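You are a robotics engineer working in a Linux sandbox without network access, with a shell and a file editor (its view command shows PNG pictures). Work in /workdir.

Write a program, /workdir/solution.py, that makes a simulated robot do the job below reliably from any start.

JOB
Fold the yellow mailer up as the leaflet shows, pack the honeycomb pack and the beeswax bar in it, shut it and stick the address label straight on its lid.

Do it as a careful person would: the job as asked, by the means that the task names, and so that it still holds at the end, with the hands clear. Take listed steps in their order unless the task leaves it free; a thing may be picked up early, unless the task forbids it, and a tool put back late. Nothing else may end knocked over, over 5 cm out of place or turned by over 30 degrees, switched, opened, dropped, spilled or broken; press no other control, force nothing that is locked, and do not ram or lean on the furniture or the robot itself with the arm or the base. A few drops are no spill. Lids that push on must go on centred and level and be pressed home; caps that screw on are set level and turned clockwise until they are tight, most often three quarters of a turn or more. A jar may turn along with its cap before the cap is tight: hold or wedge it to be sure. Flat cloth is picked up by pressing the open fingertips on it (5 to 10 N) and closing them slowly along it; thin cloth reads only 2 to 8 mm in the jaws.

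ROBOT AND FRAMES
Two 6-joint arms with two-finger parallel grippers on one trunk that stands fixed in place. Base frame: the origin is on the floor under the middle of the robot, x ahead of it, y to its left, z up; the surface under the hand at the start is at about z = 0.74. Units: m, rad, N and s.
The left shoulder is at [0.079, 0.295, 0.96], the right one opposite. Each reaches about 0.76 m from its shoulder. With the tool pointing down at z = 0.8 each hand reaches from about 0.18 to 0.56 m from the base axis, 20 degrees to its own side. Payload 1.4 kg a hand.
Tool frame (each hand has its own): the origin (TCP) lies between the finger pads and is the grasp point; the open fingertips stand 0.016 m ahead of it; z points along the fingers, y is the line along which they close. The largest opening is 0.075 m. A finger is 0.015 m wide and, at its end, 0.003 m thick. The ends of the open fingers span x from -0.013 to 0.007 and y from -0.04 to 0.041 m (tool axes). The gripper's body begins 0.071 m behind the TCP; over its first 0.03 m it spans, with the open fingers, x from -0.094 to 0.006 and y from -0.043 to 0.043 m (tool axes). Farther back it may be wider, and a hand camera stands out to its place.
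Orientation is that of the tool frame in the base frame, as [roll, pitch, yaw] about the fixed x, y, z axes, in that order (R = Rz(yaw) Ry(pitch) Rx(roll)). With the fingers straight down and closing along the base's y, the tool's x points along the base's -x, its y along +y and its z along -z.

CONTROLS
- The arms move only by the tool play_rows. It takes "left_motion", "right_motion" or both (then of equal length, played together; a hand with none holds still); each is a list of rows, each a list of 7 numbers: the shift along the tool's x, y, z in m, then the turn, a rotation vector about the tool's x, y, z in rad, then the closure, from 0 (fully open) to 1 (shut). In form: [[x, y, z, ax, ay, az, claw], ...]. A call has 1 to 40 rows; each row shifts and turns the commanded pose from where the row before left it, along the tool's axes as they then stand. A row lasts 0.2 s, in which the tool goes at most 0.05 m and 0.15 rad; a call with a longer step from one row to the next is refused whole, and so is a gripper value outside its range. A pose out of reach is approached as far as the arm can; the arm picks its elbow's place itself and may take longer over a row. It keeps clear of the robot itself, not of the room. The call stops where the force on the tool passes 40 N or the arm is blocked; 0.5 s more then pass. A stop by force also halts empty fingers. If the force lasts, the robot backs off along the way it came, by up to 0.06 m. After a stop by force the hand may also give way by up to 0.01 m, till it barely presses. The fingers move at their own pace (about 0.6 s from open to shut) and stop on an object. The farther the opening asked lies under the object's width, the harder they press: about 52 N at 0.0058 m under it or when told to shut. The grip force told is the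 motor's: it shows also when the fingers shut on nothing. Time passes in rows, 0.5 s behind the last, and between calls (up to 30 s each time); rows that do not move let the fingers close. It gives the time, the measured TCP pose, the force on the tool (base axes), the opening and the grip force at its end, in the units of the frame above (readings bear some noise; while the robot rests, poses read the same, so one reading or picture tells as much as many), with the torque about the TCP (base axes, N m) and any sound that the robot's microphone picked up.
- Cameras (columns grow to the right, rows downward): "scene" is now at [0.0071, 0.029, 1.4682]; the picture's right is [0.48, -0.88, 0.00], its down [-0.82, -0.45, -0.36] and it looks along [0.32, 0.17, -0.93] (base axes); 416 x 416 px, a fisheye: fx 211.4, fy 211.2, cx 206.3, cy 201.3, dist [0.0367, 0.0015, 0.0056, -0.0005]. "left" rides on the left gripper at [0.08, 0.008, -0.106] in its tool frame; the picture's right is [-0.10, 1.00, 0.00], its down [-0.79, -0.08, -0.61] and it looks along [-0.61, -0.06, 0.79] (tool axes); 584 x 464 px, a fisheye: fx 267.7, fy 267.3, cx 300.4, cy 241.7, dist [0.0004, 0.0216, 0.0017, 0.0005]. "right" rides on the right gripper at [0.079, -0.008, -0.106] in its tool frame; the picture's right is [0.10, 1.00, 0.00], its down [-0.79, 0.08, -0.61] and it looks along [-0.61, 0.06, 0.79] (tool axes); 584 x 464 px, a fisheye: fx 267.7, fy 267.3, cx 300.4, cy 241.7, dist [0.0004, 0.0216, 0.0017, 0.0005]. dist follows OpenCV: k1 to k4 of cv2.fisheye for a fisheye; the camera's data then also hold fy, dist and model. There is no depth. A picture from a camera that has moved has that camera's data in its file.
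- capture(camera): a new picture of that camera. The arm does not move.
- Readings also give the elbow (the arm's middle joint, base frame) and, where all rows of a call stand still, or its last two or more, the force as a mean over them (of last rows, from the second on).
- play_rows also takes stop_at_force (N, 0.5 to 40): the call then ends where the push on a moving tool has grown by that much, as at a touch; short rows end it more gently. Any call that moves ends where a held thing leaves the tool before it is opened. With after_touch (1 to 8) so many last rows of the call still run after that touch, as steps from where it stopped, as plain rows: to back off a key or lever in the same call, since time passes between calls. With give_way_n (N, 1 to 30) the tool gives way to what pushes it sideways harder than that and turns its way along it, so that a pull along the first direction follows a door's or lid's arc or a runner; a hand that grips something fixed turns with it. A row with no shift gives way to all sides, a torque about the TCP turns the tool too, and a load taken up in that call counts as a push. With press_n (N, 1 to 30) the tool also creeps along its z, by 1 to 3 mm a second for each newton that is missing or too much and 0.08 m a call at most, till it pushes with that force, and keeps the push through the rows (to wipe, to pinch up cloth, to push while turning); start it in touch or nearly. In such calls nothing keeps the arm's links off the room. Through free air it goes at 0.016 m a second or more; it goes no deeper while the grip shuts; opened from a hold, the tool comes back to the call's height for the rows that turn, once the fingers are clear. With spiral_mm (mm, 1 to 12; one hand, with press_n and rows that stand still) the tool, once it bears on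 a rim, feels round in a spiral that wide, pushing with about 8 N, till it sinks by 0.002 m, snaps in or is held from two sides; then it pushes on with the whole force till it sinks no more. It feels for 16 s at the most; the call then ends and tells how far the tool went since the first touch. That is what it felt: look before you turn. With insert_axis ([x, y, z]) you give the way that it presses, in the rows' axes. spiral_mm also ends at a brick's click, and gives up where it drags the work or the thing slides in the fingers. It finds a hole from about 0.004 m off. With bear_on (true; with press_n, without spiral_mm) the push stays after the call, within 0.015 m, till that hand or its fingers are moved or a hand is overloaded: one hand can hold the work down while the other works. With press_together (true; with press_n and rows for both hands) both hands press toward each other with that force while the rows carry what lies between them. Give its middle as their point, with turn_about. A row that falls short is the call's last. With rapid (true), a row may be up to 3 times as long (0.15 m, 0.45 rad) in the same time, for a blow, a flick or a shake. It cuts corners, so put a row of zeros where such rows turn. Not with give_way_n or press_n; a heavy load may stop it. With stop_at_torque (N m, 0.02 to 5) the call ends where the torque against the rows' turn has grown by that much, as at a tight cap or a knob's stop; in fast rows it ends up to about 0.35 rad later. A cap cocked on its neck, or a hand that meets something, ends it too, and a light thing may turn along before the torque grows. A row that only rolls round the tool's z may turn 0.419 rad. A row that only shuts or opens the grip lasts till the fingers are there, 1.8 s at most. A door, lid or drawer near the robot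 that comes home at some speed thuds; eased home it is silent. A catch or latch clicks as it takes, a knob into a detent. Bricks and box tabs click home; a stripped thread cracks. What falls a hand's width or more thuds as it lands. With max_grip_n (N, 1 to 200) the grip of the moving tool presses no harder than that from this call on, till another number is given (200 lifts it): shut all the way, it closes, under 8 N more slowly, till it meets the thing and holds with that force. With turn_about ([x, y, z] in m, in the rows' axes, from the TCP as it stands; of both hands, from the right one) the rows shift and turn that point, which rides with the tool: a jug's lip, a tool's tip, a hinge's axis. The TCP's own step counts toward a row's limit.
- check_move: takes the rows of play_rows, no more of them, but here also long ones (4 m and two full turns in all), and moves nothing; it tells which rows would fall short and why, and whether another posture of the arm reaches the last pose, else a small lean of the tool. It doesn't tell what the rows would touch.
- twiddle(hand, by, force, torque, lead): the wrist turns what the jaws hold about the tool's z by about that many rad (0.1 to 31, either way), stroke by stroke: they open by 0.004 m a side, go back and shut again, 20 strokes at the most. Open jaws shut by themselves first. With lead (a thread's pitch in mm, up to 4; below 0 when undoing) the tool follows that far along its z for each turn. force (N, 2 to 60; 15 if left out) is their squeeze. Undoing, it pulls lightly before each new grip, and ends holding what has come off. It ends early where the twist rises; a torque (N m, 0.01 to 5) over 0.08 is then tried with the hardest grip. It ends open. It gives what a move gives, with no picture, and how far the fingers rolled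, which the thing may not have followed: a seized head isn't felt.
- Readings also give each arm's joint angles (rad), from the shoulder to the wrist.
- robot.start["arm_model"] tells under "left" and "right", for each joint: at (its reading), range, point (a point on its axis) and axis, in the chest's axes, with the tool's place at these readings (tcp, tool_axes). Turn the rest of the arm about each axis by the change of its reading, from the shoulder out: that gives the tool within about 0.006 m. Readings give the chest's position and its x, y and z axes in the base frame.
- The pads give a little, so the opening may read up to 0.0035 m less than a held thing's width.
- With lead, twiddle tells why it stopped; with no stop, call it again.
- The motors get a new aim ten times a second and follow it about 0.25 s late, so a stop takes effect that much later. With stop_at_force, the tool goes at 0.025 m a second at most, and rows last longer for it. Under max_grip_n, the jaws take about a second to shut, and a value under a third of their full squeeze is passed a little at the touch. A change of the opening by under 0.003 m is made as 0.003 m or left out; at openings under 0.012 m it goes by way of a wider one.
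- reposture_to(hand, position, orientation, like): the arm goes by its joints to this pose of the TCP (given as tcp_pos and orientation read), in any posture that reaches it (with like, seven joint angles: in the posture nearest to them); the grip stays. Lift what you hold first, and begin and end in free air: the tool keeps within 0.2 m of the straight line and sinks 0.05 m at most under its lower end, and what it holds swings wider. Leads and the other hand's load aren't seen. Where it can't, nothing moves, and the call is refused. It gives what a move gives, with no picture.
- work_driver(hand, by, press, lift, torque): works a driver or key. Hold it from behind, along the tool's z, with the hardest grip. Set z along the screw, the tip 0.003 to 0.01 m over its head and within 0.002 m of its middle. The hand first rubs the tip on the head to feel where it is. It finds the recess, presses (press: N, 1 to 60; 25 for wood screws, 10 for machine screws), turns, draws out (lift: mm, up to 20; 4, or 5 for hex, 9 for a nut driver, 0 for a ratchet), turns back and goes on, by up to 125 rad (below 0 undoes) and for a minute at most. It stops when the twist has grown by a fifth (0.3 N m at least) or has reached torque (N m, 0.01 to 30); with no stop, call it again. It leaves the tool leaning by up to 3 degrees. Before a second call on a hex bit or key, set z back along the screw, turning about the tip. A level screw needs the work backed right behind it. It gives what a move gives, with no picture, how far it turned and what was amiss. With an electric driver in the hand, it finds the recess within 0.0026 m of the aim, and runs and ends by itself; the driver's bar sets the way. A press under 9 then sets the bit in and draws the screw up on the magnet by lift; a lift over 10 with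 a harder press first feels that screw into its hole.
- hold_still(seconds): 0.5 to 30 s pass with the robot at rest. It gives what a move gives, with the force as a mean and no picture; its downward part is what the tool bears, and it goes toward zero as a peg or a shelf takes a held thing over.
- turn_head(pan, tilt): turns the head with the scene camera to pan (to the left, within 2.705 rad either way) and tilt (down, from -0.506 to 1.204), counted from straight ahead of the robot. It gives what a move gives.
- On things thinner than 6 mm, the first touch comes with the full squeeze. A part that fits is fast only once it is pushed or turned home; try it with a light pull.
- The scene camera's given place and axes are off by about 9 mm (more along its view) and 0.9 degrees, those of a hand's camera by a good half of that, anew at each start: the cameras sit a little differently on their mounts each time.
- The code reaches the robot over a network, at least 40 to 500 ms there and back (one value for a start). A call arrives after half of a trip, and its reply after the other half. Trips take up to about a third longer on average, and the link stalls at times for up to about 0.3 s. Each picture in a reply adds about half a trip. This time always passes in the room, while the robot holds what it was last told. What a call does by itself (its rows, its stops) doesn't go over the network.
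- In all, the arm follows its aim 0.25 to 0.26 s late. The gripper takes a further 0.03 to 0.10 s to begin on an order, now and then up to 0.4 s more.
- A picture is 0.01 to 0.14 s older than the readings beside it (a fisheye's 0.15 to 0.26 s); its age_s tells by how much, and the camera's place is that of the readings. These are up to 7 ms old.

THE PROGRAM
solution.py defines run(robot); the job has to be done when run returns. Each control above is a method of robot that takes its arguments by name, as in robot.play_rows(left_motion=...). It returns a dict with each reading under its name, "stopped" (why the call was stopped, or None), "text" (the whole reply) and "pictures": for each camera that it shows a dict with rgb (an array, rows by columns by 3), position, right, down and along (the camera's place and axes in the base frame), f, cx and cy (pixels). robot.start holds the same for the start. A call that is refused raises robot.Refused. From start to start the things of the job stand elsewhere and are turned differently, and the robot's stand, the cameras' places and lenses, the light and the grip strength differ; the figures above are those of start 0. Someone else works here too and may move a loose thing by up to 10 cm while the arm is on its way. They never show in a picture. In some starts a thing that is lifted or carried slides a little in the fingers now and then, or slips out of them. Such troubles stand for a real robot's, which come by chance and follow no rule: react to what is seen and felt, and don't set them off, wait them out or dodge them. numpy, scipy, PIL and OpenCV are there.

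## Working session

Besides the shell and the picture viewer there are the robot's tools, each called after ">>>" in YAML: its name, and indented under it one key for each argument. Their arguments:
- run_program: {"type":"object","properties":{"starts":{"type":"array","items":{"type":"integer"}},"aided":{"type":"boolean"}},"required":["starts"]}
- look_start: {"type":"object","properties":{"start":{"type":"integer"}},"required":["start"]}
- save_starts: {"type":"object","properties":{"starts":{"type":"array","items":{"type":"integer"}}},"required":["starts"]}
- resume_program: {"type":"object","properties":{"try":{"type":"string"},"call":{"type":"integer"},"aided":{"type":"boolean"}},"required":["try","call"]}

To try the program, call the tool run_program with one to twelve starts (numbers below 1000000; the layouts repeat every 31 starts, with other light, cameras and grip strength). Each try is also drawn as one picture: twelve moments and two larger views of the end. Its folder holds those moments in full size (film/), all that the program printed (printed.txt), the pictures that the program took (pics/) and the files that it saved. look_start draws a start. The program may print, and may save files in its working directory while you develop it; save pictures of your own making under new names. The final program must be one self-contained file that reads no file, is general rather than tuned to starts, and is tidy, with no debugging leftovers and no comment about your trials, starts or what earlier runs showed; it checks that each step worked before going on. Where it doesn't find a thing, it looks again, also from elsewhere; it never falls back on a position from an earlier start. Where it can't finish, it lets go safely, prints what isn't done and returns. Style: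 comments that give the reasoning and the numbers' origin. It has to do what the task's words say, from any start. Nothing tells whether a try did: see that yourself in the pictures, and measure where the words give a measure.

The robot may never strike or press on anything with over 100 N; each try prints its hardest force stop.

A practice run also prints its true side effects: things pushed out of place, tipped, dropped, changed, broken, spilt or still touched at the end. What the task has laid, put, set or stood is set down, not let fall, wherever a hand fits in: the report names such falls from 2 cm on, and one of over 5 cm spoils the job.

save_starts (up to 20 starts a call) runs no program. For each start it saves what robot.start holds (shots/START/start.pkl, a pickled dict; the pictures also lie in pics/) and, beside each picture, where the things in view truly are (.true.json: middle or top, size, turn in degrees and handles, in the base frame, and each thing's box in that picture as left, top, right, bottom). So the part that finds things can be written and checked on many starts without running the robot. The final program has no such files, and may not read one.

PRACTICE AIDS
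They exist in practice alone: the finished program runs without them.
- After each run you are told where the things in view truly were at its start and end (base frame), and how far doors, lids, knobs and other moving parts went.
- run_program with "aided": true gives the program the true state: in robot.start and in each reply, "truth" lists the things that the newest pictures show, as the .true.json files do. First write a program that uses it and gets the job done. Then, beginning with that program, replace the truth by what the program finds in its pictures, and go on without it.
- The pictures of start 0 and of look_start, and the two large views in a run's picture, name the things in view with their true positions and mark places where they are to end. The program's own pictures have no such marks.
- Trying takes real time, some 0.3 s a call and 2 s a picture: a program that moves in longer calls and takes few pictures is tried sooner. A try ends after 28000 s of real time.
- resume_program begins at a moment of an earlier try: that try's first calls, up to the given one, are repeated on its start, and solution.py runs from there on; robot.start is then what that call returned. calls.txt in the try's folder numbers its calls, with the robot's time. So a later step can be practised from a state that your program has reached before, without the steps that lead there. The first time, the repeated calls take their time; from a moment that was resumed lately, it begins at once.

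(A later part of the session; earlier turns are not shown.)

```bash
cd /workdir/dev; cat p_work.py; cat x_dev.py
```

```text
OTHER = {"left": "right", "right": "left"}
# the front edge of the robot's trunk, on which the arms stand
TRUNK = skin(block((0.1, 0.14), (-0.4, 0.4), (0.85, 0.9)), 0.015)
# Of each thing: its size in mm, the height it lies at, its kind of colour, and the side of the table where the search begins.
THINGS = {"feeder": ((120, 112, 76), TABLE, "dark", -0.3), "label": ((50, 80, 0.2), TABLE + 0.0755, "white", -0.3),
          "bar": ((75, 32, 20), TABLE, "yellow", 0.3), "pack": ((84, 57, 27), TABLE, "pale", 0.3)}


def gap(points, tree):
    return min(tree.query(points, distance_upper_bound=0.04)[0].min(), 0.04)


def near(a, b, metres, degrees, symmetry=360):
    """Whether two poses lie within some distance and angle of each other."""
    return np.hypot(a.x - b.x, a.y - b.y) < metres and abs((a.yaw - b.yaw + symmetry / 2) % symmetry - symmetry / 2) < degrees


class Room:
    """How much room a hand has, as a part of what it needs: 38 mm to the robot, 10 mm to card and things, 15 mm over the table."""

    def __init__(self, arm, hard, soft):
        self.arm = arm
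        self.hard, self.soft = cKDTree(np.vstack([TRUNK] + hard)), cKDTree(np.vstack([TRUNK] + soft))

    def at(self, q, claw, tips=True):
        """Without tips, the fingers' ends may come down to the table."""
        points = self.arm.shape(q, claw)
        low = points[:, 2] if tips else points[np.linalg.norm(points - self.arm.aim_at(q, claw).p, axis=1) > 0.06, 2]
        # the robot itself keeps its hands 20 mm off its trunk's edge, and stops short of an aim that lies nearer
        ahead = points[points[:, 2] < 0.89, 0].min(initial=1) - 0.163
        return min(gap(points, self.hard) / 0.038, gap(points, self.soft) / 0.01, (low.min() - TABLE) / 0.015, ahead / 0.012)

    def best(self, choices, aims=lambda choice: choice, least=-1.0):
        """The first of the choices whose aims are all in reach and have room, else the one that has most."""
        best = (least, None)
        for choice in choices:
            room = 1.0
            for aim in aims(choice):
                q = self.arm.posture(aim)
                room = min(room, least if q is None else self.at(q, aim.claw, False))
                if room <= best[0]:
                    break
            if room > best[0]:
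                best = (room, choice)
            if room >= 1:
                break
        if best[0] < 0.8: print("tight", self.arm.name, round(best[0], 2))  # dev
        if best[1] is None:
            raise Upset(f"the {self.arm.name} hand does not reach there")
        return best[1]


class Worker:
    """What all steps need: moving through free air, pressing, pinching, and knowing where things are."""

    def __init__(self, robot):
        self.rig = Rig(robot)
        self.arms = self.rig.arms
        self.eyes = Eyes(self.rig)
        # only the middle of the first search: the blank is looked for within 35 cm of it, turned any way
        self.box = Box(0.45, 0, 0)
        # the part of its silhouette that the mailer left unfilled at the last look, in square cm
        self.misfit = 0.0
        self.things = {}
        # where each hand took up what it carries
        self.origins = {}
        self.table = None

    def room(self, hand, folds=(), beside=None, but=()):
        """The room left by the things and the card (but for those named), by the card in further states (folds),
        and by the other hand at some aims (beside)."""
        other = self.arms[OTHER[hand]]
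        beside = [other.aim] if beside is None else beside
        soft = [fold if isinstance(fold, np.ndarray) else self.box.standing(fold, but) for fold in (None, *folds)]
        soft += [thing.points() for name, thing in self.things.items() if name not in but]
        return Room(self.arms[hand], [other.sweep(beside)] if beside else [], soft + ([self.table.wall] if self.table else []))

    def travel(self, hand, goal, rest=0):
        """Go through free air. Lines between postures stay in reach; detours lead over the top or round by the shoulder."""
        arm, room, out = self.arms[hand], self.room(hand), -SIGN[hand]
        start = arm.aim
        posture = lambda aim, q=arm.q_home: arm.solve(aim.tip(), aim.R, q)[0]
        first, last = arm.q_goal, posture(goal)
        enough = min(1, room.at(first, start.claw) * 0.9, room.at(last, goal.claw) * 0.9)
        lifts = np.array([(0, 0, 0), (0, 0, 0.06), (0, 0, 0.13), (-0.05, out * 0.06, 0.08), (0, out * 0.12, 0.1), (0, 0, 0.22)])
        outs, ins = [posture(start.but(lift), first) for lift in lifts], [posture(goal.but(lift), last) for lift in lifts]
        middles = [[]] + [[posture(Aim([0.33, out * 0.33, TABLE + z], DOWN, 0))] for z in (0.16, 0.26)]
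        routes = [[first, a] + middle + [b, last] for a in outs for b in ins for middle in middles]
        known = {}

        def leg(a, b):
            if (id(a), id(b)) not in known:
                postures = np.linspace(a, b, int(np.abs(b - a).max() / 0.05) + 2)
                known[id(a), id(b)] = min(room.at(q, start.claw if a is first else goal.claw) for q in postures)
            return known[id(a), id(b)]

        best = (-np.inf, None)
        for route in sorted(routes, key=lambda route: np.linalg.norm(np.diff(route, axis=0), axis=1).sum()):
            least = np.inf
            for a, b in zip(route, route[1:]):
                least = min(least, leg(a, b))
                if least <= best[0]:
                    break
            else:
                best = (least, route)
                if least >= enough:
                    break
        if best[0] < enough: print("tight travel", hand, round(best[0], 2), round(enough, 2))  # dev
        path = []
        for a, b in zip(best[1], best[1][1:]):
            p, q = arm.aim_at(a, 0), arm.aim_at(b, 0)
            rows = max(np.linalg.norm(q.p - p.p) / 0.04, np.linalg.norm(rotvec(p.R.T @ q.R)) / 0.125, np.abs(b - a).max() / 0.15)
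            path += [arm.aim_at(q, start.claw if a is first else goal.claw) for q in np.linspace(a, b, int(np.ceil(rows - 0.02)) + 1)[1:]]
        self.rig.go(hand, *path, goal, step=0.049, turn=0.148, rest=rest)

    def touch(self, hand, aim):
        """Come down on something, and give the shift from the aim to its true height. The calibration leaves up to 5 mm of doubt
        about that. The arm yields 0.7 mm to a newton, and the hand another 0.2 mm, which the readings do not show."""
        arm = self.arms[hand]
        self.rig.go(hand, aim.but(UP * 0.004), aim.but(-UP * 0.004), step=0.004, rest=1)
        # in free air the reading stays within 4 N and the hand within 4 mm of its aim
        if arm.force[2] < 7 and arm.where()[2] - arm.aim.p[2] < 0.0055:
            self.rig.go(hand, aim.but(-UP * 0.008), rest=1)
        self.show("touch", hand)  # dev
        return UP * (arm.where()[2] - aim.p[2] + 0.0002 * arm.force[2])

    def press(self, hand, aim, force):
        """Touch first, then bear on: a fingertip that is loaded in the air runs sideways."""
        arm = self.arms[hand]
        self.rig.go(hand, aim.but(self.touch(hand, aim) - UP * 0.0002 * force, push=-UP * force), rest=1)
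        self.show("press", hand)  # dev
        # a hand that leans bends more than is allowed for
        if arm.force[2] < 0.9 * force:
            self.rig.go(hand, arm.aim.but(push=-UP * min(2.1 * force - arm.force[2], 1.5 * force)), rest=1)
            self.show("more", hand)  # dev

    def pressing(self, hand, points):
        """Ways to press on some points with the lowest corner of the shut fingertips, upright hands first."""
        turns = [tool(rz(yaw) @ Y, rz(yaw) @ -X, lean, pitch) for yaw in sorted(range(-120, 121, 20), key=lambda yaw: abs(yaw - 10 * SIGN[hand]))
                 for pitch in (0, 15, 30, 42) for lean in (0, -15, 15, -30, 30, -42, 42)]
        return [[Aim(p, R, 1, corner(R)) for p in points] for R in sorted(turns, key=lambda R: round(R[2, 2], 3)) if R[2, 2] < -0.63]

    def pinch(self, hand, aim, depth=0.03, shut=None):
        """Come along the fingers, and shut them on card."""
        self.travel(hand, aim.but(-aim.R[:, 2] * depth))
        self.confirm()
        self.rig.go(hand, aim, step=0.015)
        self.rig.go(hand, shut or aim.but(claw=1), rest=1)
        self.show("pinched", hand)  # dev
        self.check_pinch(hand)

    def check_pinch(self, hand):
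        # card of 2.6 mm reads 1.3 to 2.5 mm, since the pads give
        if self.arms[hand].width < 0.0007:
            raise Upset(f"the {hand} hand has no card between its fingers")

    def let_go(self, hand, depth=0.045):
        aim = self.arms[hand].aim
        aim = aim.but(claw=min(aim.claw, claw(25)), push=np.zeros(3), twist=np.zeros(3))
        self.rig.go(hand, aim, rest=2, max_grip_n=200)
        self.rig.go(hand, aim.but(-aim.R[:, 2] * depth), step=0.02)

    def stow(self, *hands):
        """Let go of the card, and take the hands out of the scene camera's view of the table."""
        for hand in hands or HANDS:
            with contextlib.suppress(Upset):
                self.withdraw(hand)
            # a hand that has met something on the way backs off from there and looks for another way
            if hand in self.rig.blocked:
                self.withdraw(hand)

    def withdraw(self, hand):
        arm, aside = self.arms[hand], Aim([0.22, -SIGN[hand] * 0.52, 0.97], rz(-SIGN[hand] * 40) @ DOWN, 1)
        blocked = hand in self.rig.blocked
        self.rig.blocked.discard(hand)
        if (blocked or arm.aim.claw == 1) and arm.width > 0.0007 and not len(arm.load):
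            self.let_go(hand)
        elif blocked or arm.aim.push.any():
            slack = arm.aim.but(push=np.zeros(3))
            self.rig.go(hand, slack, slack.but(-slack.R[:, 2] * 0.01 + UP * 0.015))
        if not np.allclose(arm.aim.p, aside.p, atol=0.03):
            self.travel(hand, aside)

    def give_up(self):
        """Take back what is carried, let go, and get out of the way."""
        for hand, arm in self.arms.items():
            with contextlib.suppress(Upset, self.rig.robot.Refused):
                if len(arm.load):
                    self.travel(hand, self.origins[hand].but(UP * 0.02))
                    self.rig.go(hand, self.origins[hand], step=0.005, rest=1)
                    arm.load = Arm.load
                    self.rig.go(hand, arm.aim.but(claw=0), arm.aim.but(UP * 0.05, claw=0), step=0.01, max_grip_n=200)
                self.stow(hand)

    def views(self):
        """Pictures of the table to search in: straight ahead, then with the head turned other ways."""
        self.stow()
        yield self.eyes.view()
        for pan, tilt in ((0.5, 1.1), (-0.5, 1.1), (0, 0.9)):
            self.rig.robot.turn_head(pan=pan, tilt=tilt)
            self.rig.wait(0.5)
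            view = self.eyes.view()
            self.rig.robot.turn_head(pan=0, tilt=1.2)
            yield view

    def locate(self, view, box, *wider):
        """The mailer in a picture: where it was, or else in ever wider searches (metres, degrees). Gives it and the part of its outline that was found."""
        loose = {name: 8 for name, angle in box.angles.items() if angle}
        best, found = view.refine(box, "yellow", loose)
        for reach, turn in ((0.13, 35), *wider):
            other, better = view.refine(view.match(box, "yellow", reach, range(-turn, turn + 1, 5))[0], "yellow", loose, (8, 5, 3, 2))
            if better > 1.2 * found:
                best, found = other, better
            if found > 0.7:
                break
        return box.at(best.x, best.y, best.yaw), found

    def glance(self, view, others=(), wider=()):
        """Find the mailer, folded as is thought unless one of some other states fills its silhouette better by 5 square cm. Tells whether it was seen."""
        fits = [self.locate(view, self.box.at(self.box.x, self.box.y, self.box.yaw, **state), *wider) for state in ({}, *others)]
        gains = [view.agreement(box) + 5 * (k == 0) for k, (box, _) in enumerate(fits)]
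        box, found = fits[np.argmax(gains)]
        self.seen(view, box, found, gains)  # dev
        if found > 0.35:
            self.box, self.misfit = box, view.misses(box)
        return found > 0.35

    def look(self, *others):
        """Find the mailer and whatever else has been moved. Gives the picture."""
        for view in self.views():
            # the folded box looks much the same from behind, so only the flat blank is tried all the way round
            if self.glance(view, others, [(0.35, 80 if self.box.angles["back"] else 180)]):
                gone = [name for name, thing in self.things.items() if thing.base == TABLE and view.misses(thing) > 4]
                for name in gone + ["label"] * ("feeder" in gone and "label" in self.things):
                    self.find(name, view)
                return view
        raise Unfinished("the mailer was not found")

    def moved(self):
        """The mailer may have been moved while a hand was on its way."""
        return self.eyes.view().misses(self.box) > self.misfit + 4

    def confirm(self):
        if self.moved():
            raise Upset("the mailer is not where it was")

    def spot(self, view, name, reach):
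        """A thing's place in one picture, or None."""
        size, base, kind, side = THINGS[name]
        known = [] if name == "label" else [self.box] + [thing for other, thing in self.things.items() if other != name]
        thing, _ = view.match(self.things.get(name, Thing(0.45, side, 0, size, base)), kind, reach, range(0, 180, 10), known)
        # the silhouette changes with the place, so it is drawn anew where the thing was found
        thing, score = view.match(thing, kind, 0.04, range(-8, 9, 4), known)
        thing, found = view.refine(thing, kind, radii=(5, 3, 2) if view.source[0] == "scene" else (12, 7, 4, 2))
        self.spotted(view, name, thing, score, found)  # dev
        return thing if score > 0.42 and found > 0.25 else None

    def find(self, name, view=None):
        for view in itertools.chain([view] if view else [], self.views()):
            thing = self.spot(view, name, 0.4)
            if thing:
                self.things[name] = thing
                return thing
        raise Unfinished(f"the {name} was not found")

    def viewpoints(self, hand, count):
        """Postures of many kinds from which a hand's camera sees the blank in the half of its picture that the fingers leave free."""
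        arm, room, middle, chosen = self.arms[hand], self.room(hand), self.box.p(*PIVOT), []
        out = np.degrees(np.arctan2(*(middle - arm.point[0])[1::-1]))
        for turn, lean, pitch, back in qmc.Halton(4, seed=len(self.eyes.sights)).random(300):
            R = rz(out + 160 * turn - 80) @ tool(Y, -X, 70 * lean - 35, 45 * pitch)
            aim = Aim(middle - R @ (unit([-0.35, 0, 1]) * (0.22 + 0.11 * back) + [0.08, 0, -0.122]), R, 1)
            q = arm.posture(aim)
            if q is not None and aim.p[2] > TABLE + 0.07 and room.at(q, 1) >= 1:
                chosen.append((q, aim))
                if len(chosen) == count:
                    break
        while chosen:
            chosen.sort(key=lambda choice: np.abs(choice[0] - arm.q_goal).max())
            yield chosen.pop(0)[1]

    def calibrate(self, count):
        """The readings are some degrees off. The blank's known outline, seen from many postures, tells by how much."""
        eyes, todo, view = self.eyes, list(HANDS), self.look()
        eyes.blanks.append(self.box)
        eyes.sight(view)
        for _ in range(5):
            hand, before, first = todo[0], self.box, len(eyes.sights)
            for aim in self.viewpoints(hand, count):
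                self.travel(hand, aim, rest=1)
                eyes.sight(eyes.view(hand))
            view = self.look()
            # the pictures count only if the blank has lain still meanwhile
            if near(before, self.box, 0.004, 1) and len(eyes.sights) >= first + count // 2:
                todo.pop(0)
            else:
                del eyes.sights[first:]
                eyes.blanks.append(self.box)
            eyes.sight(view)
            if not todo:
                eyes.calibrate()
                for arm in self.arms.values():
                    arm.aim = arm.aim_at(arm.q_goal, arm.aim.claw)
                self.box = eyes.blanks[-1]
                return
        raise Unfinished("the hands' cameras did not see the blank well")

import time, pickle, os, base64, io, zlib, traceback
np.set_printoptions(precision=1, suppress=True, linewidth=170)
_log=open('log.txt','w')
def print(*a):
    _log.write(' '.join(str(x) for x in a)+'\n'); _log.flush()
def pname(n):
    n=n[14:]
    return {'front wall':'front','back wall':'back','tuck flap':'tuck'}.get(n) or n.replace('lid wing','wing').replace('wall top','top').replace(' wall','')
def short(n): return n if ' ' not in n else n[0].upper()+''.join(w[0] for w in n.split()[1:])
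n4=1
class Dev:
    gauge=(0j,1+0j); things={}; first=0; true=None; shown={}; rec=[]; calls=0; job=None; extra=''
def read_truth(reply):
    T=reply.get('truth')
    if not T: return
    if Dev.true is None: Dev.true=Box(0,0,0)
    T=[dict(t) for t in T]
    for t in T:
        for k in('centre','pivot'):
            if k in t: c=Dev.gauge[0]+Dev.gauge[1]*complex(*t[k][:2]); t[k]=[round(float(c.real),3+(n4)),round(float(c.imag),3+n4),t[k][2]]
        if 'yaw' in t: t['yaw']=round(float(t['yaw']+np.degrees(np.angle(Dev.gauge[1]))),1)
    B=Dev.true; P=[];Q=[]
    for t in T:
        if t['name']=='yellow mailer': B.x,B.y=t['centre'][:2]; B.yaw=t['yaw']; B.tilt=t['tilt']; P.append((0,0)); Q.append(t['centre'][:2])
        elif 'now' in t: B.angles[pname(t['name'])]=t['now']
        else:
            for n in THINGS:
                if t['name'].endswith(n) and 'centre' in t:
                    o=Dev.things.get(n); Dev.things[n]=t
                    if o and n!='label' and Dev.job and n in Dev.job.things and np.linalg.norm(np.subtract(o['centre'],t['centre']))>0.012: print('  MOVED',n,o['centre'],o['yaw'],'->',t['centre'],t['yaw'],t['tilt'])
    fr=B.frames()
    for t in T:
        if 'now' in t:
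            n=pname(t['name']); R,o=fr[n]; a=PANELS[n][1]
            if n in('front','back','lid','tuck') or n.split()[1] in('outer','top','inner'): P.append((R@[*a,0]+o)[:2]/1000); Q.append(t['pivot'][:2])
    if len(P)>=4:
        P=np.array(P)@[1,1j];Q=np.array(Q)@[1,1j]; r=np.sum((Q-Q.mean())*np.conj(P-P.mean())); r/=abs(r); o=Q.mean()-r*P.mean()
        B.x,B.y,B.yaw=o.real,o.imag,np.degrees(np.angle(r))
def snap(job,q,w):
    b=Dev.true or job.box
    if b: Dev.rec.append(dict(q=q,w=w,box=(b.x,b.y,b.yaw,dict(b.angles)),tag=job.tag))
class Spy:
    def __init__(s,r): s.r=r; s.start=r.start; s.Refused=r.Refused
    def __getattr__(s,n):
        def f(**k):
            o=getattr(s.r,n)(**k); Dev.calls+=1; read_truth(o)
            for l in o['text'].split('\n'):
                if any(w in l for w in('sound','heard','click','thud','slip','left the')): print('  >>',l[:200])
            if Dev.job and n!='capture':
                for q,w in o.get('trace',[({h:np.array(o[h+'_joint angles'])[JOINTS] for h in HANDS},{h:o[h+'_grip_width'] for h in HANDS})]): snap(Dev.job,q,w)
            return o
        return f
def show(job,tag,*hands):
    B=Dev.true
    if B is None: return
    o=[f'{len(Dev.rec)-1} {tag}']; M=job.box
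    for h in hands:
        a=job.arms[h]; o.append(f"{h[0]}:{M.local(a.where())} lag{M.R.T@(a.where()-a.aim.p)*1000} F{M.R.T@a.force}"+(f" w{a.width*1000:.1f} g{job.rig.reply[h+'_finger_force']:.0f}" if job.rig.reply[h+'_finger_force']>1 else ''))
    d=M.local(B.p(0,0,0)); dy=(B.yaw-M.yaw+180)%360-180
    if np.hypot(*d[:2])>1.5 or abs(dy)>0.7: o.append(f'M({d[0]:.0f},{d[1]:.0f},{dy:.0f})')
    if getattr(B,'tilt',0): o.append(f'tilt{B.tilt}')
    for n,v in B.angles.items():
        if abs(v-Dev.shown.get(n,0))>=1.5: o.append(f'{short(n)}={v:.0f}'); Dev.shown[n]=v
    print(*o)
def spoil(job,side):
    job.spoilt=getattr(job,'spoilt',{}); n=job.spoilt[side]=job.spoilt.get(side,0)+1
    return job.rig.robot.start['time']==0 and SPOIL and n<=3 and round(job.rig.robot.start['left_tcp_pos'][0],4) in SPOIL
SPOIL=[]
Job.spoil=spoil
Job.show=show; Job.tag=''
def misses(rig,paths):
    for hand in paths:
        a=rig.arms[hand]
        if a.miss>0.002: print("out of reach",a.name,np.round(a.aim.p*1000),round(a.miss,4),np.degrees(a.q_goal))
        a.miss=0.0
Rig.misses=misses
def planned(job,view):
    print("stations",[(round(b.x,3),round(b.y,3)) for b in job.stations.values()])
    pickle.dump(dict(lens=view.lens,p=view.p,R=view.R,box=(job.box.x,job.box.y,job.box.yaw),things={n:(t.x,t.y,t.yaw,t.size,t.base) for n,t in job.things.items()}),open('plan.pkl','wb'))
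Job.planned=planned
wrap=lambda a,m=360:(a+m/2)%m-m/2
def seen(job,view,box,found,gains):
    if len(gains)>1: print('  states',np.round(np.array(gains)-gains[0]+5))
    B=Dev.true
    if B is None: print('  look',round(box.x*1000),round(box.y*1000),round(box.yaw,1),f'found{found:.2f}'); return
    e=B.local(box.p(0,0,0)); m=job.box.local(B.p(0,0,0))
    print(f'  look ({B.x*1000:.0f},{B.y*1000:.0f},{B.yaw:.0f}) err({e[0]:.1f},{e[1]:.1f},{wrap(box.yaw-B.yaw):.1f}) found{found:.2f} moved({m[0]:.0f},{m[1]:.0f},{wrap(B.yaw-job.box.yaw):.0f})',
          *[f'{short(n)}{box.angles[n]:.0f}/{B.angles[n]:.0f}' for n in PANELS if abs(box.angles[n]-B.angles[n])>8])
    Dev.views.append(dict(tag=job.tag,lens={k:v for k,v in view.lens.items()},p=view.p,R=view.R,true=(B.x,B.y,B.yaw,dict(B.angles)),belief=(job.box.x,job.box.y,job.box.yaw,dict(job.box.angles)),q={h:(a.q,a.width) for h,a in job.arms.items()}))
def spotted(job,view,name,thing,score,found):
    t=Dev.things.get(name)
    print(f'  spot {view.source[0]} {name} ({thing.x*1000:.0f},{thing.y*1000:.0f},{thing.yaw:.0f}) score{score:.2f} found{found:.2f}',
          f"err({(thing.x-t['centre'][0])*1000:.1f},{(thing.y-t['centre'][1])*1000:.1f},{wrap(thing.yaw-t['yaw'],180):.1f})" if t else '')
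def measured(job,view,bodies,held,found):
    t=Dev.things.get('label')
    print('  held',held,f'found{found:.2f}',bodies[0].mean(0)*1000,t and (t['centre'],t['yaw'],t['tilt']))
Job.seen=seen;Job.spotted=spotted;Job.measured=measured;Dev.views=[]
_cal=Job.calibrate
def calibrate(job,count):
    _cal(job,count);B=Dev.true;print('  cal',len(job.eyes.sights),'res',np.sqrt(np.mean(job.eyes.res**2)).round(2),'worst',np.sqrt(np.mean(job.eyes.res**2,1)).max().round(2))
    if B:
        r=np.exp(1j*np.radians(job.box.yaw-B.yaw));o=complex(job.box.x,job.box.y)-r*complex(B.x,B.y);print('  gauge',round((job.box.x-B.x)*1000,1),round((job.box.y-B.y)*1000,1),round(wrap(job.box.yaw-B.yaw),1))
        Dev.gauge=(o+r*Dev.gauge[0],r*Dev.gauge[1]);Dev.things={};job.rig.wait(0.5)
Job.calibrate=calibrate
class Saver(pickle.Pickler):
    def persistent_id(s,o):
        if isinstance(o,Spy): return 'robot'
        if isinstance(o,type) and globals().get(o.__name__) is o and o.__module__==Job.__module__: return o.__name__
        if isinstance(o,np.ndarray) and o.ndim==3 and o.dtype==np.uint8: return 'None'
        if isinstance(o,View): return 'None'
class Loader(pickle.Unpickler):
    def persistent_load(s,n): return s.robot if n=='robot' else globals().get(n)
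def save_state(job,name):
    f=io.BytesIO(); Saver(f).dump(dict(gauge=Dev.gauge,true=Dev.true,things=Dev.things,shown=Dev.shown,job=job))
    pickle.dump(dict(calls=Dev.calls,data=zlib.compress(f.getvalue())),open(f'state_{name}.pkl','wb'))
EXPECT=dict(rbe=['right back ear'],lbe=['left back ear'],lfe=['left front ear'],rfe=['right front ear'],front=['front'],lr=['left inner'],rr=['right inner'],rw=['right wing'],lw=['left wing'])
def run(robot):
    global RUN
    t0=time.time(); robot=Spy(robot)
    if STATE and robot.start['time']>0:
        RUN,st=STATE[min(STATE,key=lambda t:abs(t-robot.start['time']))]; st=pickle.loads(base64.b64decode(st)); L=Loader(io.BytesIO(zlib.decompress(st['data']))); L.robot=robot; d=L.load()
        Dev.gauge=d.get('gauge',Dev.gauge); Dev.first=Dev.calls=st['calls']; Dev.true,Dev.things,Dev.shown,job=d['true'],d['things'],d['shown'],d['job']
    else: job=Job(robot)
    Dev.job=job
    try:
        for name,(_,f) in zip(NAMES,job.steps()):
            if name not in RUN: continue
            save_state(job,name); job.tag=name; print('==',name,job.rig.reply['time'],Dev.calls,round(time.time()-t0)); f(); job.show('done')
            if Dev.true and name in EXPECT:
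                bad=[(k,Dev.true.angles[k]) for k in EXPECT[name] if Dev.true.angles[k]<70]
                if bad: print('FAILED',bad); break
        else: print('== DONE',job.rig.reply['time'],Dev.calls,round(time.time()-t0))
        save_state(job,'end')
    except Exception as e:
        print('FAILED',repr(e)); print(traceback.format_exc()[-900:] if not isinstance(e,(Unfinished,Upset)) else '')
    finally:
        pickle.dump(dict(rec=Dev.rec,err={h:a.err for h,a in job.arms.items()}),open('rec.pkl','wb')); pickle.dump(Dev.views,open('views.pkl','wb'))
NAMES='find bring rbe front lfe lbe rfe lr rr pack rw lw tuck close turn label'.split()
```

```bash
cd /workdir/dev; sed -n 1,430p p_job.py
```

```text
GOODS = ("bar", "pack")
# Card creeps under load: in this many seconds a fold that is held has set as far as it will.
SETTLE = 7.0
# friction of card on the table
SLIDING = 0.5


def sprung(angle):
    """Where a crease comes to rest after a fold to this angle. A right angle thus takes a fold of about 160 degrees."""
    return max(0.6 * (angle - 13), 0)


def chain(side, *angles):
    """The angles of a side's three creases."""
    return {f"{side} {name}": angle for name, angle in zip(("outer", "top", "inner"), angles)}


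# a side that is locked, one that has been rolled but has sprung open, and one that lies flat
LOCKED, LOOSE, FLAT = (90, 90, 90), (52, 42, 66), (0, 0, 0)
# How a side is curled up: x and z of the inner fingertip, the hand's lean and its opening. The tip lifts the edge and goes up the
# outer wall. Over the top the jaws open, so that it rides down the inner wall while the outer finger keeps the outer wall upright.
CURL = [(205, 19, 35, 0), (194, 34, 35, 0), (178, 47, 35, 0), (150, 66, 38, 0), (120, 77, 40, 15), (98, 78, 40, 35),
        (79, 73, 40, 50), (64, 62, 40, 52), (60, 48, 30, 46), (59, 34, 15, 42), (61, 24, 0, 39), (73, 15, 0, 27)]


class Job(Worker):
    """The steps of the job. Places on the mailer are in its own axes, in mm."""

    def __init__(self, robot):
        super().__init__(robot)
        self.stations, self.route = {}, None
        # the farthest that the lid and the tuck flap have been folded
        self.most = {"lid": 0, "tuck": 0}

    def steps(self):
        """The ears are folded while the walls beside them leave room for a hand; the order is otherwise the leaflet's."""
        step = lambda action, *args, states=(): partial(self.attempt, partial(action, *args), *states)
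        fold = lambda panel, *action: step(*action, states=[{panel: angle} for angle in (90, 45, 20, 0)])
        failures = [{"back": back, **chain("left", *side)} for back, side in ((46, LOOSE), (46, FLAT), (20, FLAT), (0, FLAT))]
        return [("find the things", self.survey),
                ("slide the blank into reach", self.prepare),
                ("fold the right back ear", fold("right back ear", self.back_ear, "right")),
                ("fold the front wall", fold("front", self.front)),
                ("fold the left front ear", fold("left front ear", self.front_ear, "left")),
                ("fold the left back ear", fold("left back ear", self.back_ear, "left")),
                ("fold the right front ear", fold("right front ear", self.front_ear, "right")),
                ("raise the back wall and lock the left side", partial(self.lock, self.left_wall, {"back": 90, **chain("left", *LOCKED)}, *failures)),
                ("lock the right side", partial(self.lock, self.right_wall, *[chain("right", *side) for side in (LOCKED, LOOSE, FLAT)])),
                ("pack the goods", self.pack),
                ("fold the right wing", fold("right wing", self.wing, "right")),
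                ("fold the left wing", fold("left wing", self.wing, "left")),
                ("fold the tuck flap", step(self.tuck)),
                ("shut the lid", step(self.close)),
                ("turn the box for the label", self.turn_box),
                ("stick the label on", self.label)]

    def attempt(self, action, *states):
        """Do a step, look at the outcome, and try again if need be. states: how the card is to stand, and how else it may."""
        for _ in range(4):
            try:
                action()
                trouble = None
            except Upset as upset:
                trouble = upset
            self.look(*states)
            if states[0].items() <= self.box.angles.items() if states else trouble is None:
                return
            print("RETRY", trouble, states and {name: self.box.angles[name] for name in states[0]})  # dev
        raise Unfinished(trouble or "the card springs back")

    def lock(self, action, *states):
        """Only the clicks of its two tabs tell a side that is locked from one that merely stands."""
        clicks = self.rig.clicks
        for _ in range(3):
            self.attempt(action, *states)
            if self.rig.clicks >= clicks + 2:
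                return
        print("A side stands, but its tabs were not heard to click.")

    # ---- making room

    def survey(self):
        for hand in HANDS:
            self.rig.anchor(hand)
        self.rig.robot.turn_head(pan=0, tilt=1.2)
        self.calibrate(8)
        view = self.look()
        for name in THINGS:
            self.find(name, view)
        self.table = table = Table(view, [self.box, *self.things.values()])
        fixed, loose = [self.things["feeder"], self.things["label"]], [self.things[name] for name in GOODS]
        # both hands reach all folds with the mailer 0.39 to 0.44 m ahead; the left hand does most at the lid
        flat = table.station(FLAT_WORK, fixed, loose, (0.4, 0), (0.03, 0.08))
        self.stations = {"flat": flat, "roll": table.station(ROLL_WORK, fixed, [], (flat.x, flat.y), (0.03, 0.05)),
                         "lid": table.station(LID_WORK, fixed, [], (0.39, 0.07), (0.02, 0.02))}
        self.route = Route(table, fixed, loose, flat)
        self.planned(view)  # dev

    def prepare(self):
        """The errors of the readings change with the posture, so they are measured once more where the work is done."""
        self.attempt(partial(self.bring, 0.008, 2.5))
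        self.calibrate(6)

    def clear_way(self):
        """Goods that lie where the blank or the hands have to go are set down farther out."""
        used = [body for box in self.route.poses(self.box) for body in box.bodies()]
        used += [placed(work, box) for work, box in zip((FLAT_WORK[len(BLANK):], ROLL_WORK, LID_WORK), self.stations.values())]
        used, shoulder = distance(fill(used)), self.arms["left"].point[0, :2]
        for name in sorted(GOODS, key=lambda name: -self.things[name].y):
            thing = self.things[name]
            if look_up(used, thing.points()).min() < 0.012:
                others = self.table.clearance([other for key, other in self.things.items() if key != name])
                room = np.minimum.reduce([used - 0.07, others - 0.08, self.table.inside - 0.065, np.zeros_like(used)])
                reach = np.maximum(np.abs(np.linalg.norm(RASTER - shoulder, axis=2) - 0.35) - 0.06, 0) + np.maximum(0.29 - RASTER[..., 0], 0)
                cost = 20 * (reach - room) + np.linalg.norm(RASTER - [thing.x, thing.y], axis=2)
                self.shift(name, partial(thing.at, *RASTER.reshape(-1, 2)[cost.argmin()], 0), 0.015)

    def bring(self, metres=0.025, degrees=6):
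        """Slide the blank to its station, stroke by stroke, unless it lies that near it."""
        for _ in range(14):
            self.clear_way()
            if near(self.box, self.stations["flat"], metres, degrees):
                return
            poses = self.route.poses(self.box)
            # the rest of the way in equal strokes of up to 60 degrees or 18 cm
            strokes = np.ceil((len(poses) - 1) / 6)
            self.drag(poses[:int(np.ceil((len(poses) - 1) / strokes)) + 1])
            self.look()
            # a close hit leaves the most room, but is not worth more than a few strokes
            if len(poses) == 2:
                metres, degrees = min(metres * 1.5, 0.025), min(degrees * 1.5, 6)
        raise Unfinished("the blank could not be slid into place")

    def drag(self, poses, force=8.0):
        """Slide the blank through some poses. One hand's fingertips cannot turn it, so both hands press, far apart."""
        tracks = np.array([placed(self.box.spots(), box) for box in poses])
        free = self.table.clearance([self.things["feeder"], self.things["label"]])
        spare = np.minimum(look_up(self.table.inside, tracks).min(0) - 0.02, look_up(free, tracks).min(0) - 0.09)
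        cost = {}
        for hand, arm in self.arms.items():
            # an upright hand works from 0.27 to 0.46 m from its shoulder; farther out it has to lean
            reach = np.linalg.norm((tracks - arm.point[0])[..., :2], axis=2)
            short = np.minimum.reduce([spare, reach.min(0) - 0.27, tracks[..., 0].min(0) - 0.28, spare * 0])
            cost[hand] = np.maximum(reach.max(0) - 0.46, 0) ** 2 * 8 - 10 * short
        between = (tracks[:, :, None, 1] - tracks[:, None, :, 1]).min(0)
        score = np.minimum(between, 0.22) - 0.1 * between - cost["left"][:, None] - cost["right"]
        paths = {}
        for hand, spot in zip(HANDS, np.unravel_index(np.argmax(score), score.shape)):
            room, turns = self.room(hand, beside=[]), [tool(SIGN[hand] * Y, -X, 15, pitch) for pitch in range(0, 51, 3)]
            paths[hand] = [room.best((Aim(p, R, 1, corner(R)) for R in turns), lambda aim: [aim, aim.but(UP * 0.02)]) for p in tracks[:, spot]]
        for hand in HANDS:
            self.travel(hand, paths[hand][0].but(UP * 0.02))
        if self.moved():
            return
        self.rig.move({hand: [path[0].but(-UP * 0.002), path[0].but(push=-UP * force)] for hand, path in paths.items()}, step=0.01)

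        def pull(a, b):
            # The soft arms would trail by a centimetre or two, so friction is fed forward. Not all of it, though:
            # to fall short is mended by going on, while to overshoot would start a swing to and fro.
            way = (b.p - a.p) / max(np.linalg.norm(b.p - a.p), 0.002)
            return b.but(push=(0.7 * SLIDING * way - UP) * force)

        self.rig.move({hand: [pull(a, b) for a, b in zip(path, path[1:])] for hand, path in paths.items()}, step=0.012, rest=1)
        self.box = goal = poses[-1]
        self.show("dragged", *HANDS)  # dev
        # the card creeps under the fingertips and falls a tenth behind; on the last stroke the hands go on by what is missing
        ends = {hand: path[-1] for hand, path in paths.items()}
        for metres, degrees in ((0.03, 12), (0.018, 7), (0.012, 5)) if near(goal, self.stations["flat"], 0.001, 0.1) else ():
            # if the miss is large or does not shrink, the fingertips are slipping, and a new stroke does better
            if not self.glance(self.eyes.view()) or near(self.box, goal, 0.004, 1.2) or not near(self.box, goal, metres, degrees):
                break
            farther = {hand: aim.but(p=goal.p(*self.box.local(aim.p))) for hand, aim in ends.items()}
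            if any(self.arms[hand].posture(aim) is None for hand, aim in farther.items()):
                break
            self.rig.move({hand: [pull(ends[hand], aim)] for hand, aim in farther.items()}, step=0.008, rest=1)
            self.box, ends = goal, farther
        self.rig.move({hand: [aim.but(push=-UP * force), aim, aim.but(UP * 0.03)] for hand, aim in ends.items()})

    # ---- folds that begin flat on the table

    def hold(self, hand, spots, work, folds=()):
        """Pin the card to the table at one of some spots, leaning so as to leave room for the other hand's aims (work)
        and for the card on its way (folds). 18 N give the card a hold of 9 N on the table."""
        poses = self.pressing(hand, [self.box.p(*spot, CARD) for spot in spots])
        # a later spot in the list counts as 8 degrees more of lean
        ranked = sorted(((np.degrees(np.arccos(-aim.R[2, 2])) + 8 * k, aim) for aims in poses for k, aim in enumerate(aims)), key=lambda pair: pair[0])
        aim = self.room(hand, folds, work).best([aim for _, aim in ranked], lambda aim: [aim, aim.but(UP * 0.02)])
        print("hold", self.box.local(aim.p), aim.R[:, 2], aim.R[:, 0])  # dev
        self.travel(hand, aim.but(UP * 0.02))
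        self.confirm()
        self.press(hand, aim, 18)
        # a leaning fingertip takes the card along by some millimetres as it comes to bear
        self.glance(self.eyes.view())

    def against(self, hand, *path, **options):
        """Push along the table while the hand that holds the card pushes back as hard, so that the card stays put."""
        other = self.arms[OTHER[hand]].aim
        back = [other.but(push=np.r_[-aim.push[:2], other.push[2]]) for aim in path]
        self.rig.move({hand: path, OTHER[hand]: back}, **options)

    def swing(self, hand, name, hinge, camera, least, marks):
        """Gives aims for the outer finger of the half open hand along an arc about a crease that lies on the table. They push
        toward the crease (push) and round it (drive). The hand is pitched just enough to reach the arc's marks."""

        def arc(pitch, angle, radius, push=0.0, lean=10, opening=30, drive=0.0):
            out = self.box.R @ [*PANELS[name][2], 0]
            R = tool(-out, self.box.R @ camera, lean, pitch)
            c, s = np.cos(np.radians(angle)), np.sin(np.radians(angle))
            along, normal = out * c + UP * s, out * s - UP * c
            p = self.box.p(*hinge, CARD / 2) + (along * radius + normal * CARD / 2) / 1000
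            return Aim(p, R, claw(opening), fingertip(R, out, opening), -along * push - normal * drive)

        return partial(arc, self.room(hand, beside=[], but=[name]).best(range(least, 51, 3), lambda pitch: [arc(pitch, *mark) for mark in marks]))

    def crack(self, hand, arc, length, top, push):
        """A flat panel leaves no gap for a finger. Its edge is lifted by friction, which sets the crease by about 10 degrees.
        Gives the table's height as the finger has felt it."""
        arm, start = self.arms[hand], arc(0, length + 8)
        self.travel(hand, start.but(UP * 0.025))
        for push, deep in ((push, 0.002), (push * 1.15, 0.0035), (push * 1.15, 0.005)):
            self.rig.go(hand, start.but(UP * 0.02), start.but(UP * 0.012), step=0.006)
            level = self.touch(hand, start)
            # the finger stays on the table while the push grows, or it would ride over the edge
            self.against(hand, start.but(level - UP * deep), *[arc(0, length - 1, push).but(level - UP * deep * part) for part in (1, 0.85, 0.7, 0.55)])
            self.show("pushed", hand, OTHER[hand])  # dev
            self.against(hand, arc(0, length - 1, push).but(level),
                         *[arc(a, length - 1, push).but(level + UP * (0.001 + a / 12000)) for a in np.linspace(5, top, 7)])
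            self.show("cracked", hand)  # dev
            # with no edge to bear on, the push carries the finger on
            slipped = (arm.where() - arm.aim.p) @ unit(arm.aim.push) > 0.0085
            self.against(hand, arc(top, length + 7).but(level), arc(top / 2, length + 9).but(level))
            if not slipped:
                break
        return level

    def over_fold(self, hand, name, arc, radius, angle, drive=0, force=None):
        """The finger, once under a panel, takes it over the top and lets it come back. If it is to bear down with some
        force at the end, each newton that is missing there stands for 1.2 degrees that are missing."""
        path = [arc(a, radius, 0, np.clip(32 - a / 5, 10, 20), 30, drive) for a in np.linspace(60, angle, 9)]
        self.against(hand, arc(48, radius - 1, 1, 20, 30, drive), *path, step=0.012)
        self.show("folded", hand)  # dev
        if force and self.arms[hand].force[2] < force:
            self.against(hand, arc(angle + min(1.2 * (force - self.arms[hand].force[2]), 9), radius, 0, 10, 30, drive), rest=1)
            self.show("farther", hand)  # dev
        self.rig.wait(SETTLE)
        self.against(hand, *[arc(a, radius + 2) for a in np.linspace(angle - 10, 70, 5)], step=0.02)
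        self.rig.go(hand, self.arms[hand].aim.but(UP * 0.03))
        self.box.angles[name] = 90

    def back_ear(self, side):
        self.bring()
        s, name, length, radius, angle = SIGN[side], side + " back ear", 53.8, 42, 157
        marks = [(0, length + 7, 0, 20), (45, radius, 0, 20), (90, radius), (130, radius), (angle, radius)]
        arc, level = self.swing(side, name, (s * 94.7, 82), -Y, 10, marks), np.zeros(3)
        self.hold(OTHER[side], [(-s * 55, 25), (-s * 70, 30)], [arc(*mark) for mark in marks], [{name: a} for a in np.linspace(0, angle, 16)])
        if self.box.angles[name] == 0:
            # an upright blade meets the edge with its whole end, which grips best
            level = self.crack(side, self.swing(side, name, (s * 94.7, 82), -Y, 0, [(0, length + 9), (42, length)]), length, 42, 8)
        else:
            self.travel(side, arc(0, length + 12, 0, 20).but(UP * 0.03))
        self.rig.go(side, arc(0, length + 5, 0, 20).but(level + UP * 0.002), step=0.008, rest=1)
        self.against(side, *[arc(a, length - 4 - a / 4, 3.5, 20).but(level + UP * 0.002) for a in range(0, 37, 6)], step=0.01)
        self.show("raised", side)  # dev
        self.over_fold(side, name, arc, radius, angle)

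    def crack_side(self, side):
        """The finger takes the inner wall's edge between its two tabs. A push of over 9 N would buckle the innermost crease
        first; that would then take all of the roll, and the tabs would stay short of the floor."""
        s, marks = SIGN[side], [(0, 70), (52, 61)]
        if self.box.angles[side + " top"] == 0:
            arc = self.swing(side, side + " inner", (s * 157, -7), -Y, 0, marks)
            self.hold(OTHER[side], [(-s * 20, 0), (-s * 40, 0)], [arc(*mark) for mark in marks])
            self.crack(side, arc, 61, 52, 7.5)
            self.rig.go(side, self.arms[side].aim.but(UP * 0.02))
            self.box.angles[side + " top"] = 10
            self.show("let", side)  # dev
            self.look()

    def on_ear(self, side, back, pitch, opening):
        """The hand astride a back ear that is folded in, with the back wall at some angle."""
        name = side + " back ear"
        p = self.box.on(name, (SIGN[side] * 130.7, 93, 0), {"back": back, name: 90})[0]
        return Aim(p, self.box.R @ tool(X, -Y, 0, pitch), claw(opening))

    def least_pitch(self, side):
        return self.room(side, beside=[], but=PANELS).best(range(0, 31, 3), lambda pitch: [self.on_ear(side, self.box.angles["back"], pitch, 30)])

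    def crack_front(self):
        """The front wall's crease is too stiff for a lift by friction. So the left hand pins the wall to the table,
        and the right hand swings all the rest of the blank up by an ear."""
        pitch, angle = self.least_pitch("right"), 42
        hinge, turn = lambda: self.box.p(0, -59, CARD / 2), lambda a: rot(self.box.R @ X * np.radians(a))
        tipped = lambda *angles: [self.on_ear("right", 0, pitch, 0).turned(hinge(), turn(a)) for a in np.linspace(*angles)]
        self.hold("left", [(-15, -81)], tipped(0, angle, 3), [(placed(FACES["floor"], self.box) - hinge()) @ turn(angle + 5).T + hinge()])
        self.pinch("right", self.on_ear("right", 0, pitch, 30))
        pin = self.arms["left"].aim.but(push=np.zeros(3))
        self.rig.go("right", *tipped(0, angle, 13), step=0.012, rest=12)
        self.show("tipped", "left", "right")  # dev
        # the pin goes before the blank is laid back, or the crease would be bent flat again
        self.rig.go("right", *tipped(angle, 20, 4), step=0.02)
        self.rig.go("left", pin, pin.but(UP * 0.035))
        self.rig.go("right", *tipped(20, 0, 4), step=0.015)
        self.box.angles["front"] = 20
        self.let_go("right")
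        self.look()

    def front(self):
        self.bring()
        if self.box.angles["front"] == 0:
            self.crack_front()
            self.bring()
        radius, angle = 45.5, 152
        marks = [(0, 64, 0, 25, 50), (0, radius, 0, 25, 50), (45, radius, 0, 20), (90, radius), (130, radius), (angle, radius)]
        arc = self.swing("left", "front", (-62, -59), -X, 18, marks)
        self.hold("right", [(40, 22), (60, 22)], [arc(*mark) for mark in marks], [{"front": a} for a in np.linspace(0, angle, 16)])
        self.travel("left", arc(*marks[0]).but(UP * 0.029))
        self.rig.go("left", arc(*marks[0]).but(UP * 0.004), step=0.01)
        self.against("left", arc(0, radius + 2, 1, 25, 50).but(UP * 0.004), step=0.008)
        self.against("left", *[arc(a, radius, 3, 25 - a / 8, 50 - a / 2, min(a / 5, 3)).but(UP * 0.003) for a in range(0, 37, 6)], step=0.01)
        self.show("raised", "left")  # dev
        # The crease yields at about 180 N mm, which is 4 N at the finger. Near the end the ears meet the floor, and 16 N take the
        # wall to 142 degrees; it then rests at 85. With less, the ears would stand too high for the sides to be rolled over them.
        self.over_fold("left", "front", arc, radius, angle, 4, 16)

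    def front_ear(self, side):
        """The ear stands in the air, so the hand pinches it and turns it with the wrist. The wall is held a little short
        of upright, which keeps the ear's lower edge off the floor."""
        self.bring()
        s, name, last = SIGN[side], side + " front ear", 156

        def aim(angle, opening=0):
            p, R = self.box.on(name, (s * 130.7, -96, 0), {"front": 87, name: angle})
            x, z = R[:, 0] * -s, R[:, 1]
            return Aim(p, np.c_[x, cross(z, x), z], claw(opening))

        # the wrist's range may not reach back to the ear's angle; the closing jaws then turn the ear the first bit
        now = self.box.angles[name] - 3
        astride = lambda angle: aim(angle, 45).but(p=aim(now).p)
        first = self.room(side, beside=[], but=[name, "front"]).best(np.arange(now, now + 43, 3), lambda angle: [astride(angle)])
        work = [astride(first)] + [aim(angle, 15) for angle in np.linspace(30, last, 13)]
        self.hold(OTHER[side], [(-s * 40, 22), (-s * 60, 22)], work, [{name: 45}, {name: 90}])
        self.pinch(side, astride(first), shut=aim(first))
        for angles in ((first, 90), (90, last)):
            self.rig.go(side, *[aim(angle) for angle in np.linspace(*angles, 7)], step=0.01, turn=0.14)
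            self.show("ear", side)  # dev
            self.check_pinch(side)
            self.box.angles[name] = sprung(angles[1])
        self.rig.wait(SETTLE)
        self.rig.go(side, *[aim(angle) for angle in np.linspace(last, 90, 6)], step=0.015, turn=0.14)
        self.box.angles[name] = 90
        self.let_go(side, 0.03)

    # ---- the side walls

    def raise_back(self):
        """A pinch is rigid and the wrist tilts only so far, so the hands take turns at the ears. The right one ends holding."""
        box, rest = self.box, 90 - self.box.angles["back"]
        turns = 1 if rest < 52 - self.least_pitch("right") else max(2, int(np.ceil(rest / (52 - max(map(self.least_pitch, HANDS))))))
        turn, side = rest / turns, HANDS[turns % 2]
        # the blade's sloping edge must stay off the lid
        first = max(47 - turn, *map(self.least_pitch, HANDS[-turns:]))
        for _ in range(turns):
            back = box.angles["back"]
            self.pinch(side, self.on_ear(side, back, first, 30))
            self.stow(OTHER[side])
            self.rig.go(side, *[self.on_ear(side, back + b, first + b, 0).but(push=-UP * 5) for b in np.linspace(0, turn, 9)], step=0.012)
            box.angles["back"] = back + turn
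            self.show("up", side)  # dev
            self.check_pinch(side)
            side = OTHER[side]

    def roll(self, side):
        """Curl a side's three panels up and over the ears, and squeeze them till the tabs click into the floor's slots."""
        s, arm, holder, clicks = SIGN[side], self.arms[side], self.arms[OTHER[side]], self.rig.clicks
        # the other hand, which pinches the far side, presses the box down and twists so as to press this side down too
        self.rig.go(OTHER[side], holder.aim.but(R=rot(self.box.R @ Y * s * 0.06) @ holder.aim.R, push=-UP * 10), rest=1)
        self.show("bear", OTHER[side])  # dev
        self.glance(self.eyes.view())
        held = holder.where()

        def aim(x, z, lean, opening):
            # the box goes along with the soft hand that holds it; its first 3 mm spring back at once
            drift = (holder.where() - held) * [1, 1, 0]
            drift *= 1.3 * max(1 - 0.003 / (np.linalg.norm(drift) + 1e-9), 0)
            R = self.box.R @ tool(-s * X, -Y, lean, 30)
            return Aim(self.box.p(s * x, -14, z) + drift, R, claw(opening), fingertip(R, self.box.R @ (-s * X), opening))

        if self.box.angles[side + " outer"]:
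            # a side that has sprung open again is taken from above
            self.travel(side, aim(125, 100, 40, 50))
            parts = [[(110, 84, 40, 50), CURL[6]], CURL[7:]]
        else:
            self.travel(side, aim(232, 34, 35, 0))
            self.rig.go(side, aim(229, 14, 35, 0), step=0.008)
            # the edge stands only 6 to 10 mm high, so the fingertips skim the table; their lowest corner is 1.7 mm under the aim
            level = self.touch(side, aim(229, 1.7, 35, 0))
            self.rig.go(side, aim(228, 3, 35, 0).but(level), aim(212, 3, 35, 0).but(level), step=0.008)
            self.show("under", side)  # dev
            parts = [CURL[:3], CURL[3:7], CURL[7:]]
        for part in parts:
            self.rig.go(side, *[aim(*at) for at in part], step=0.008)
            self.show(str(part[-1][:2]), side, OTHER[side])  # dev
        for z, grip, force in ((10, 7, 18), (8, 7, 18), (8, 12, 25)):
            # only a pinch low down brings the tabs over the slots; three layers of card then read under 10.5 mm
            self.rig.go(side, aim(76, z + 1, 0, 26), aim(94.5, z, 0, 0), step=0.004, rest=3, max_grip_n=200)
            self.show("shut", side)  # dev
            if 0.005 < arm.width < 0.0105 and not self.spoil(side):  # dev
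            #final if 0.005 < arm.width < 0.0105:
                # a light grip lets the fingers slide, and they wipe the inner wall down into the slots
                self.rig.go(side, aim(94.5, z, 0, 0), rest=2, max_grip_n=grip)
                self.rig.go(side, aim(94.5, 4, 0, 0).but(push=arm.aim.R[:, 2] * force), step=0.004, rest=2)
                self.show("wiped", side)  # dev
                self.rig.go(side, aim(94.5, 6, 0, 0))
            if self.rig.clicks >= clicks + 2 or arm.width < 0.005:
                break
        self.box.angles.update(chain(side, *(LOCKED if self.rig.clicks > clicks else FLAT if arm.width < 0.005 else LOOSE)))
        self.rig.go(side, aim(82, 7, 0, 25), rest=2, max_grip_n=200)
        self.rig.go(side, aim(82, 75, 0, 25), rest=1)

    def left_wall(self):
        """The back wall would spring back, so it is held till the left side has locked its ear in."""
        self.bring()
        self.crack_side("left")
        self.raise_back()
        self.roll("left")

    def on_wall(self, box):
        return Aim(box.p(-94.5, -20, 34), box.R @ tool(X, -Y, 0, 30), claw(35))
```

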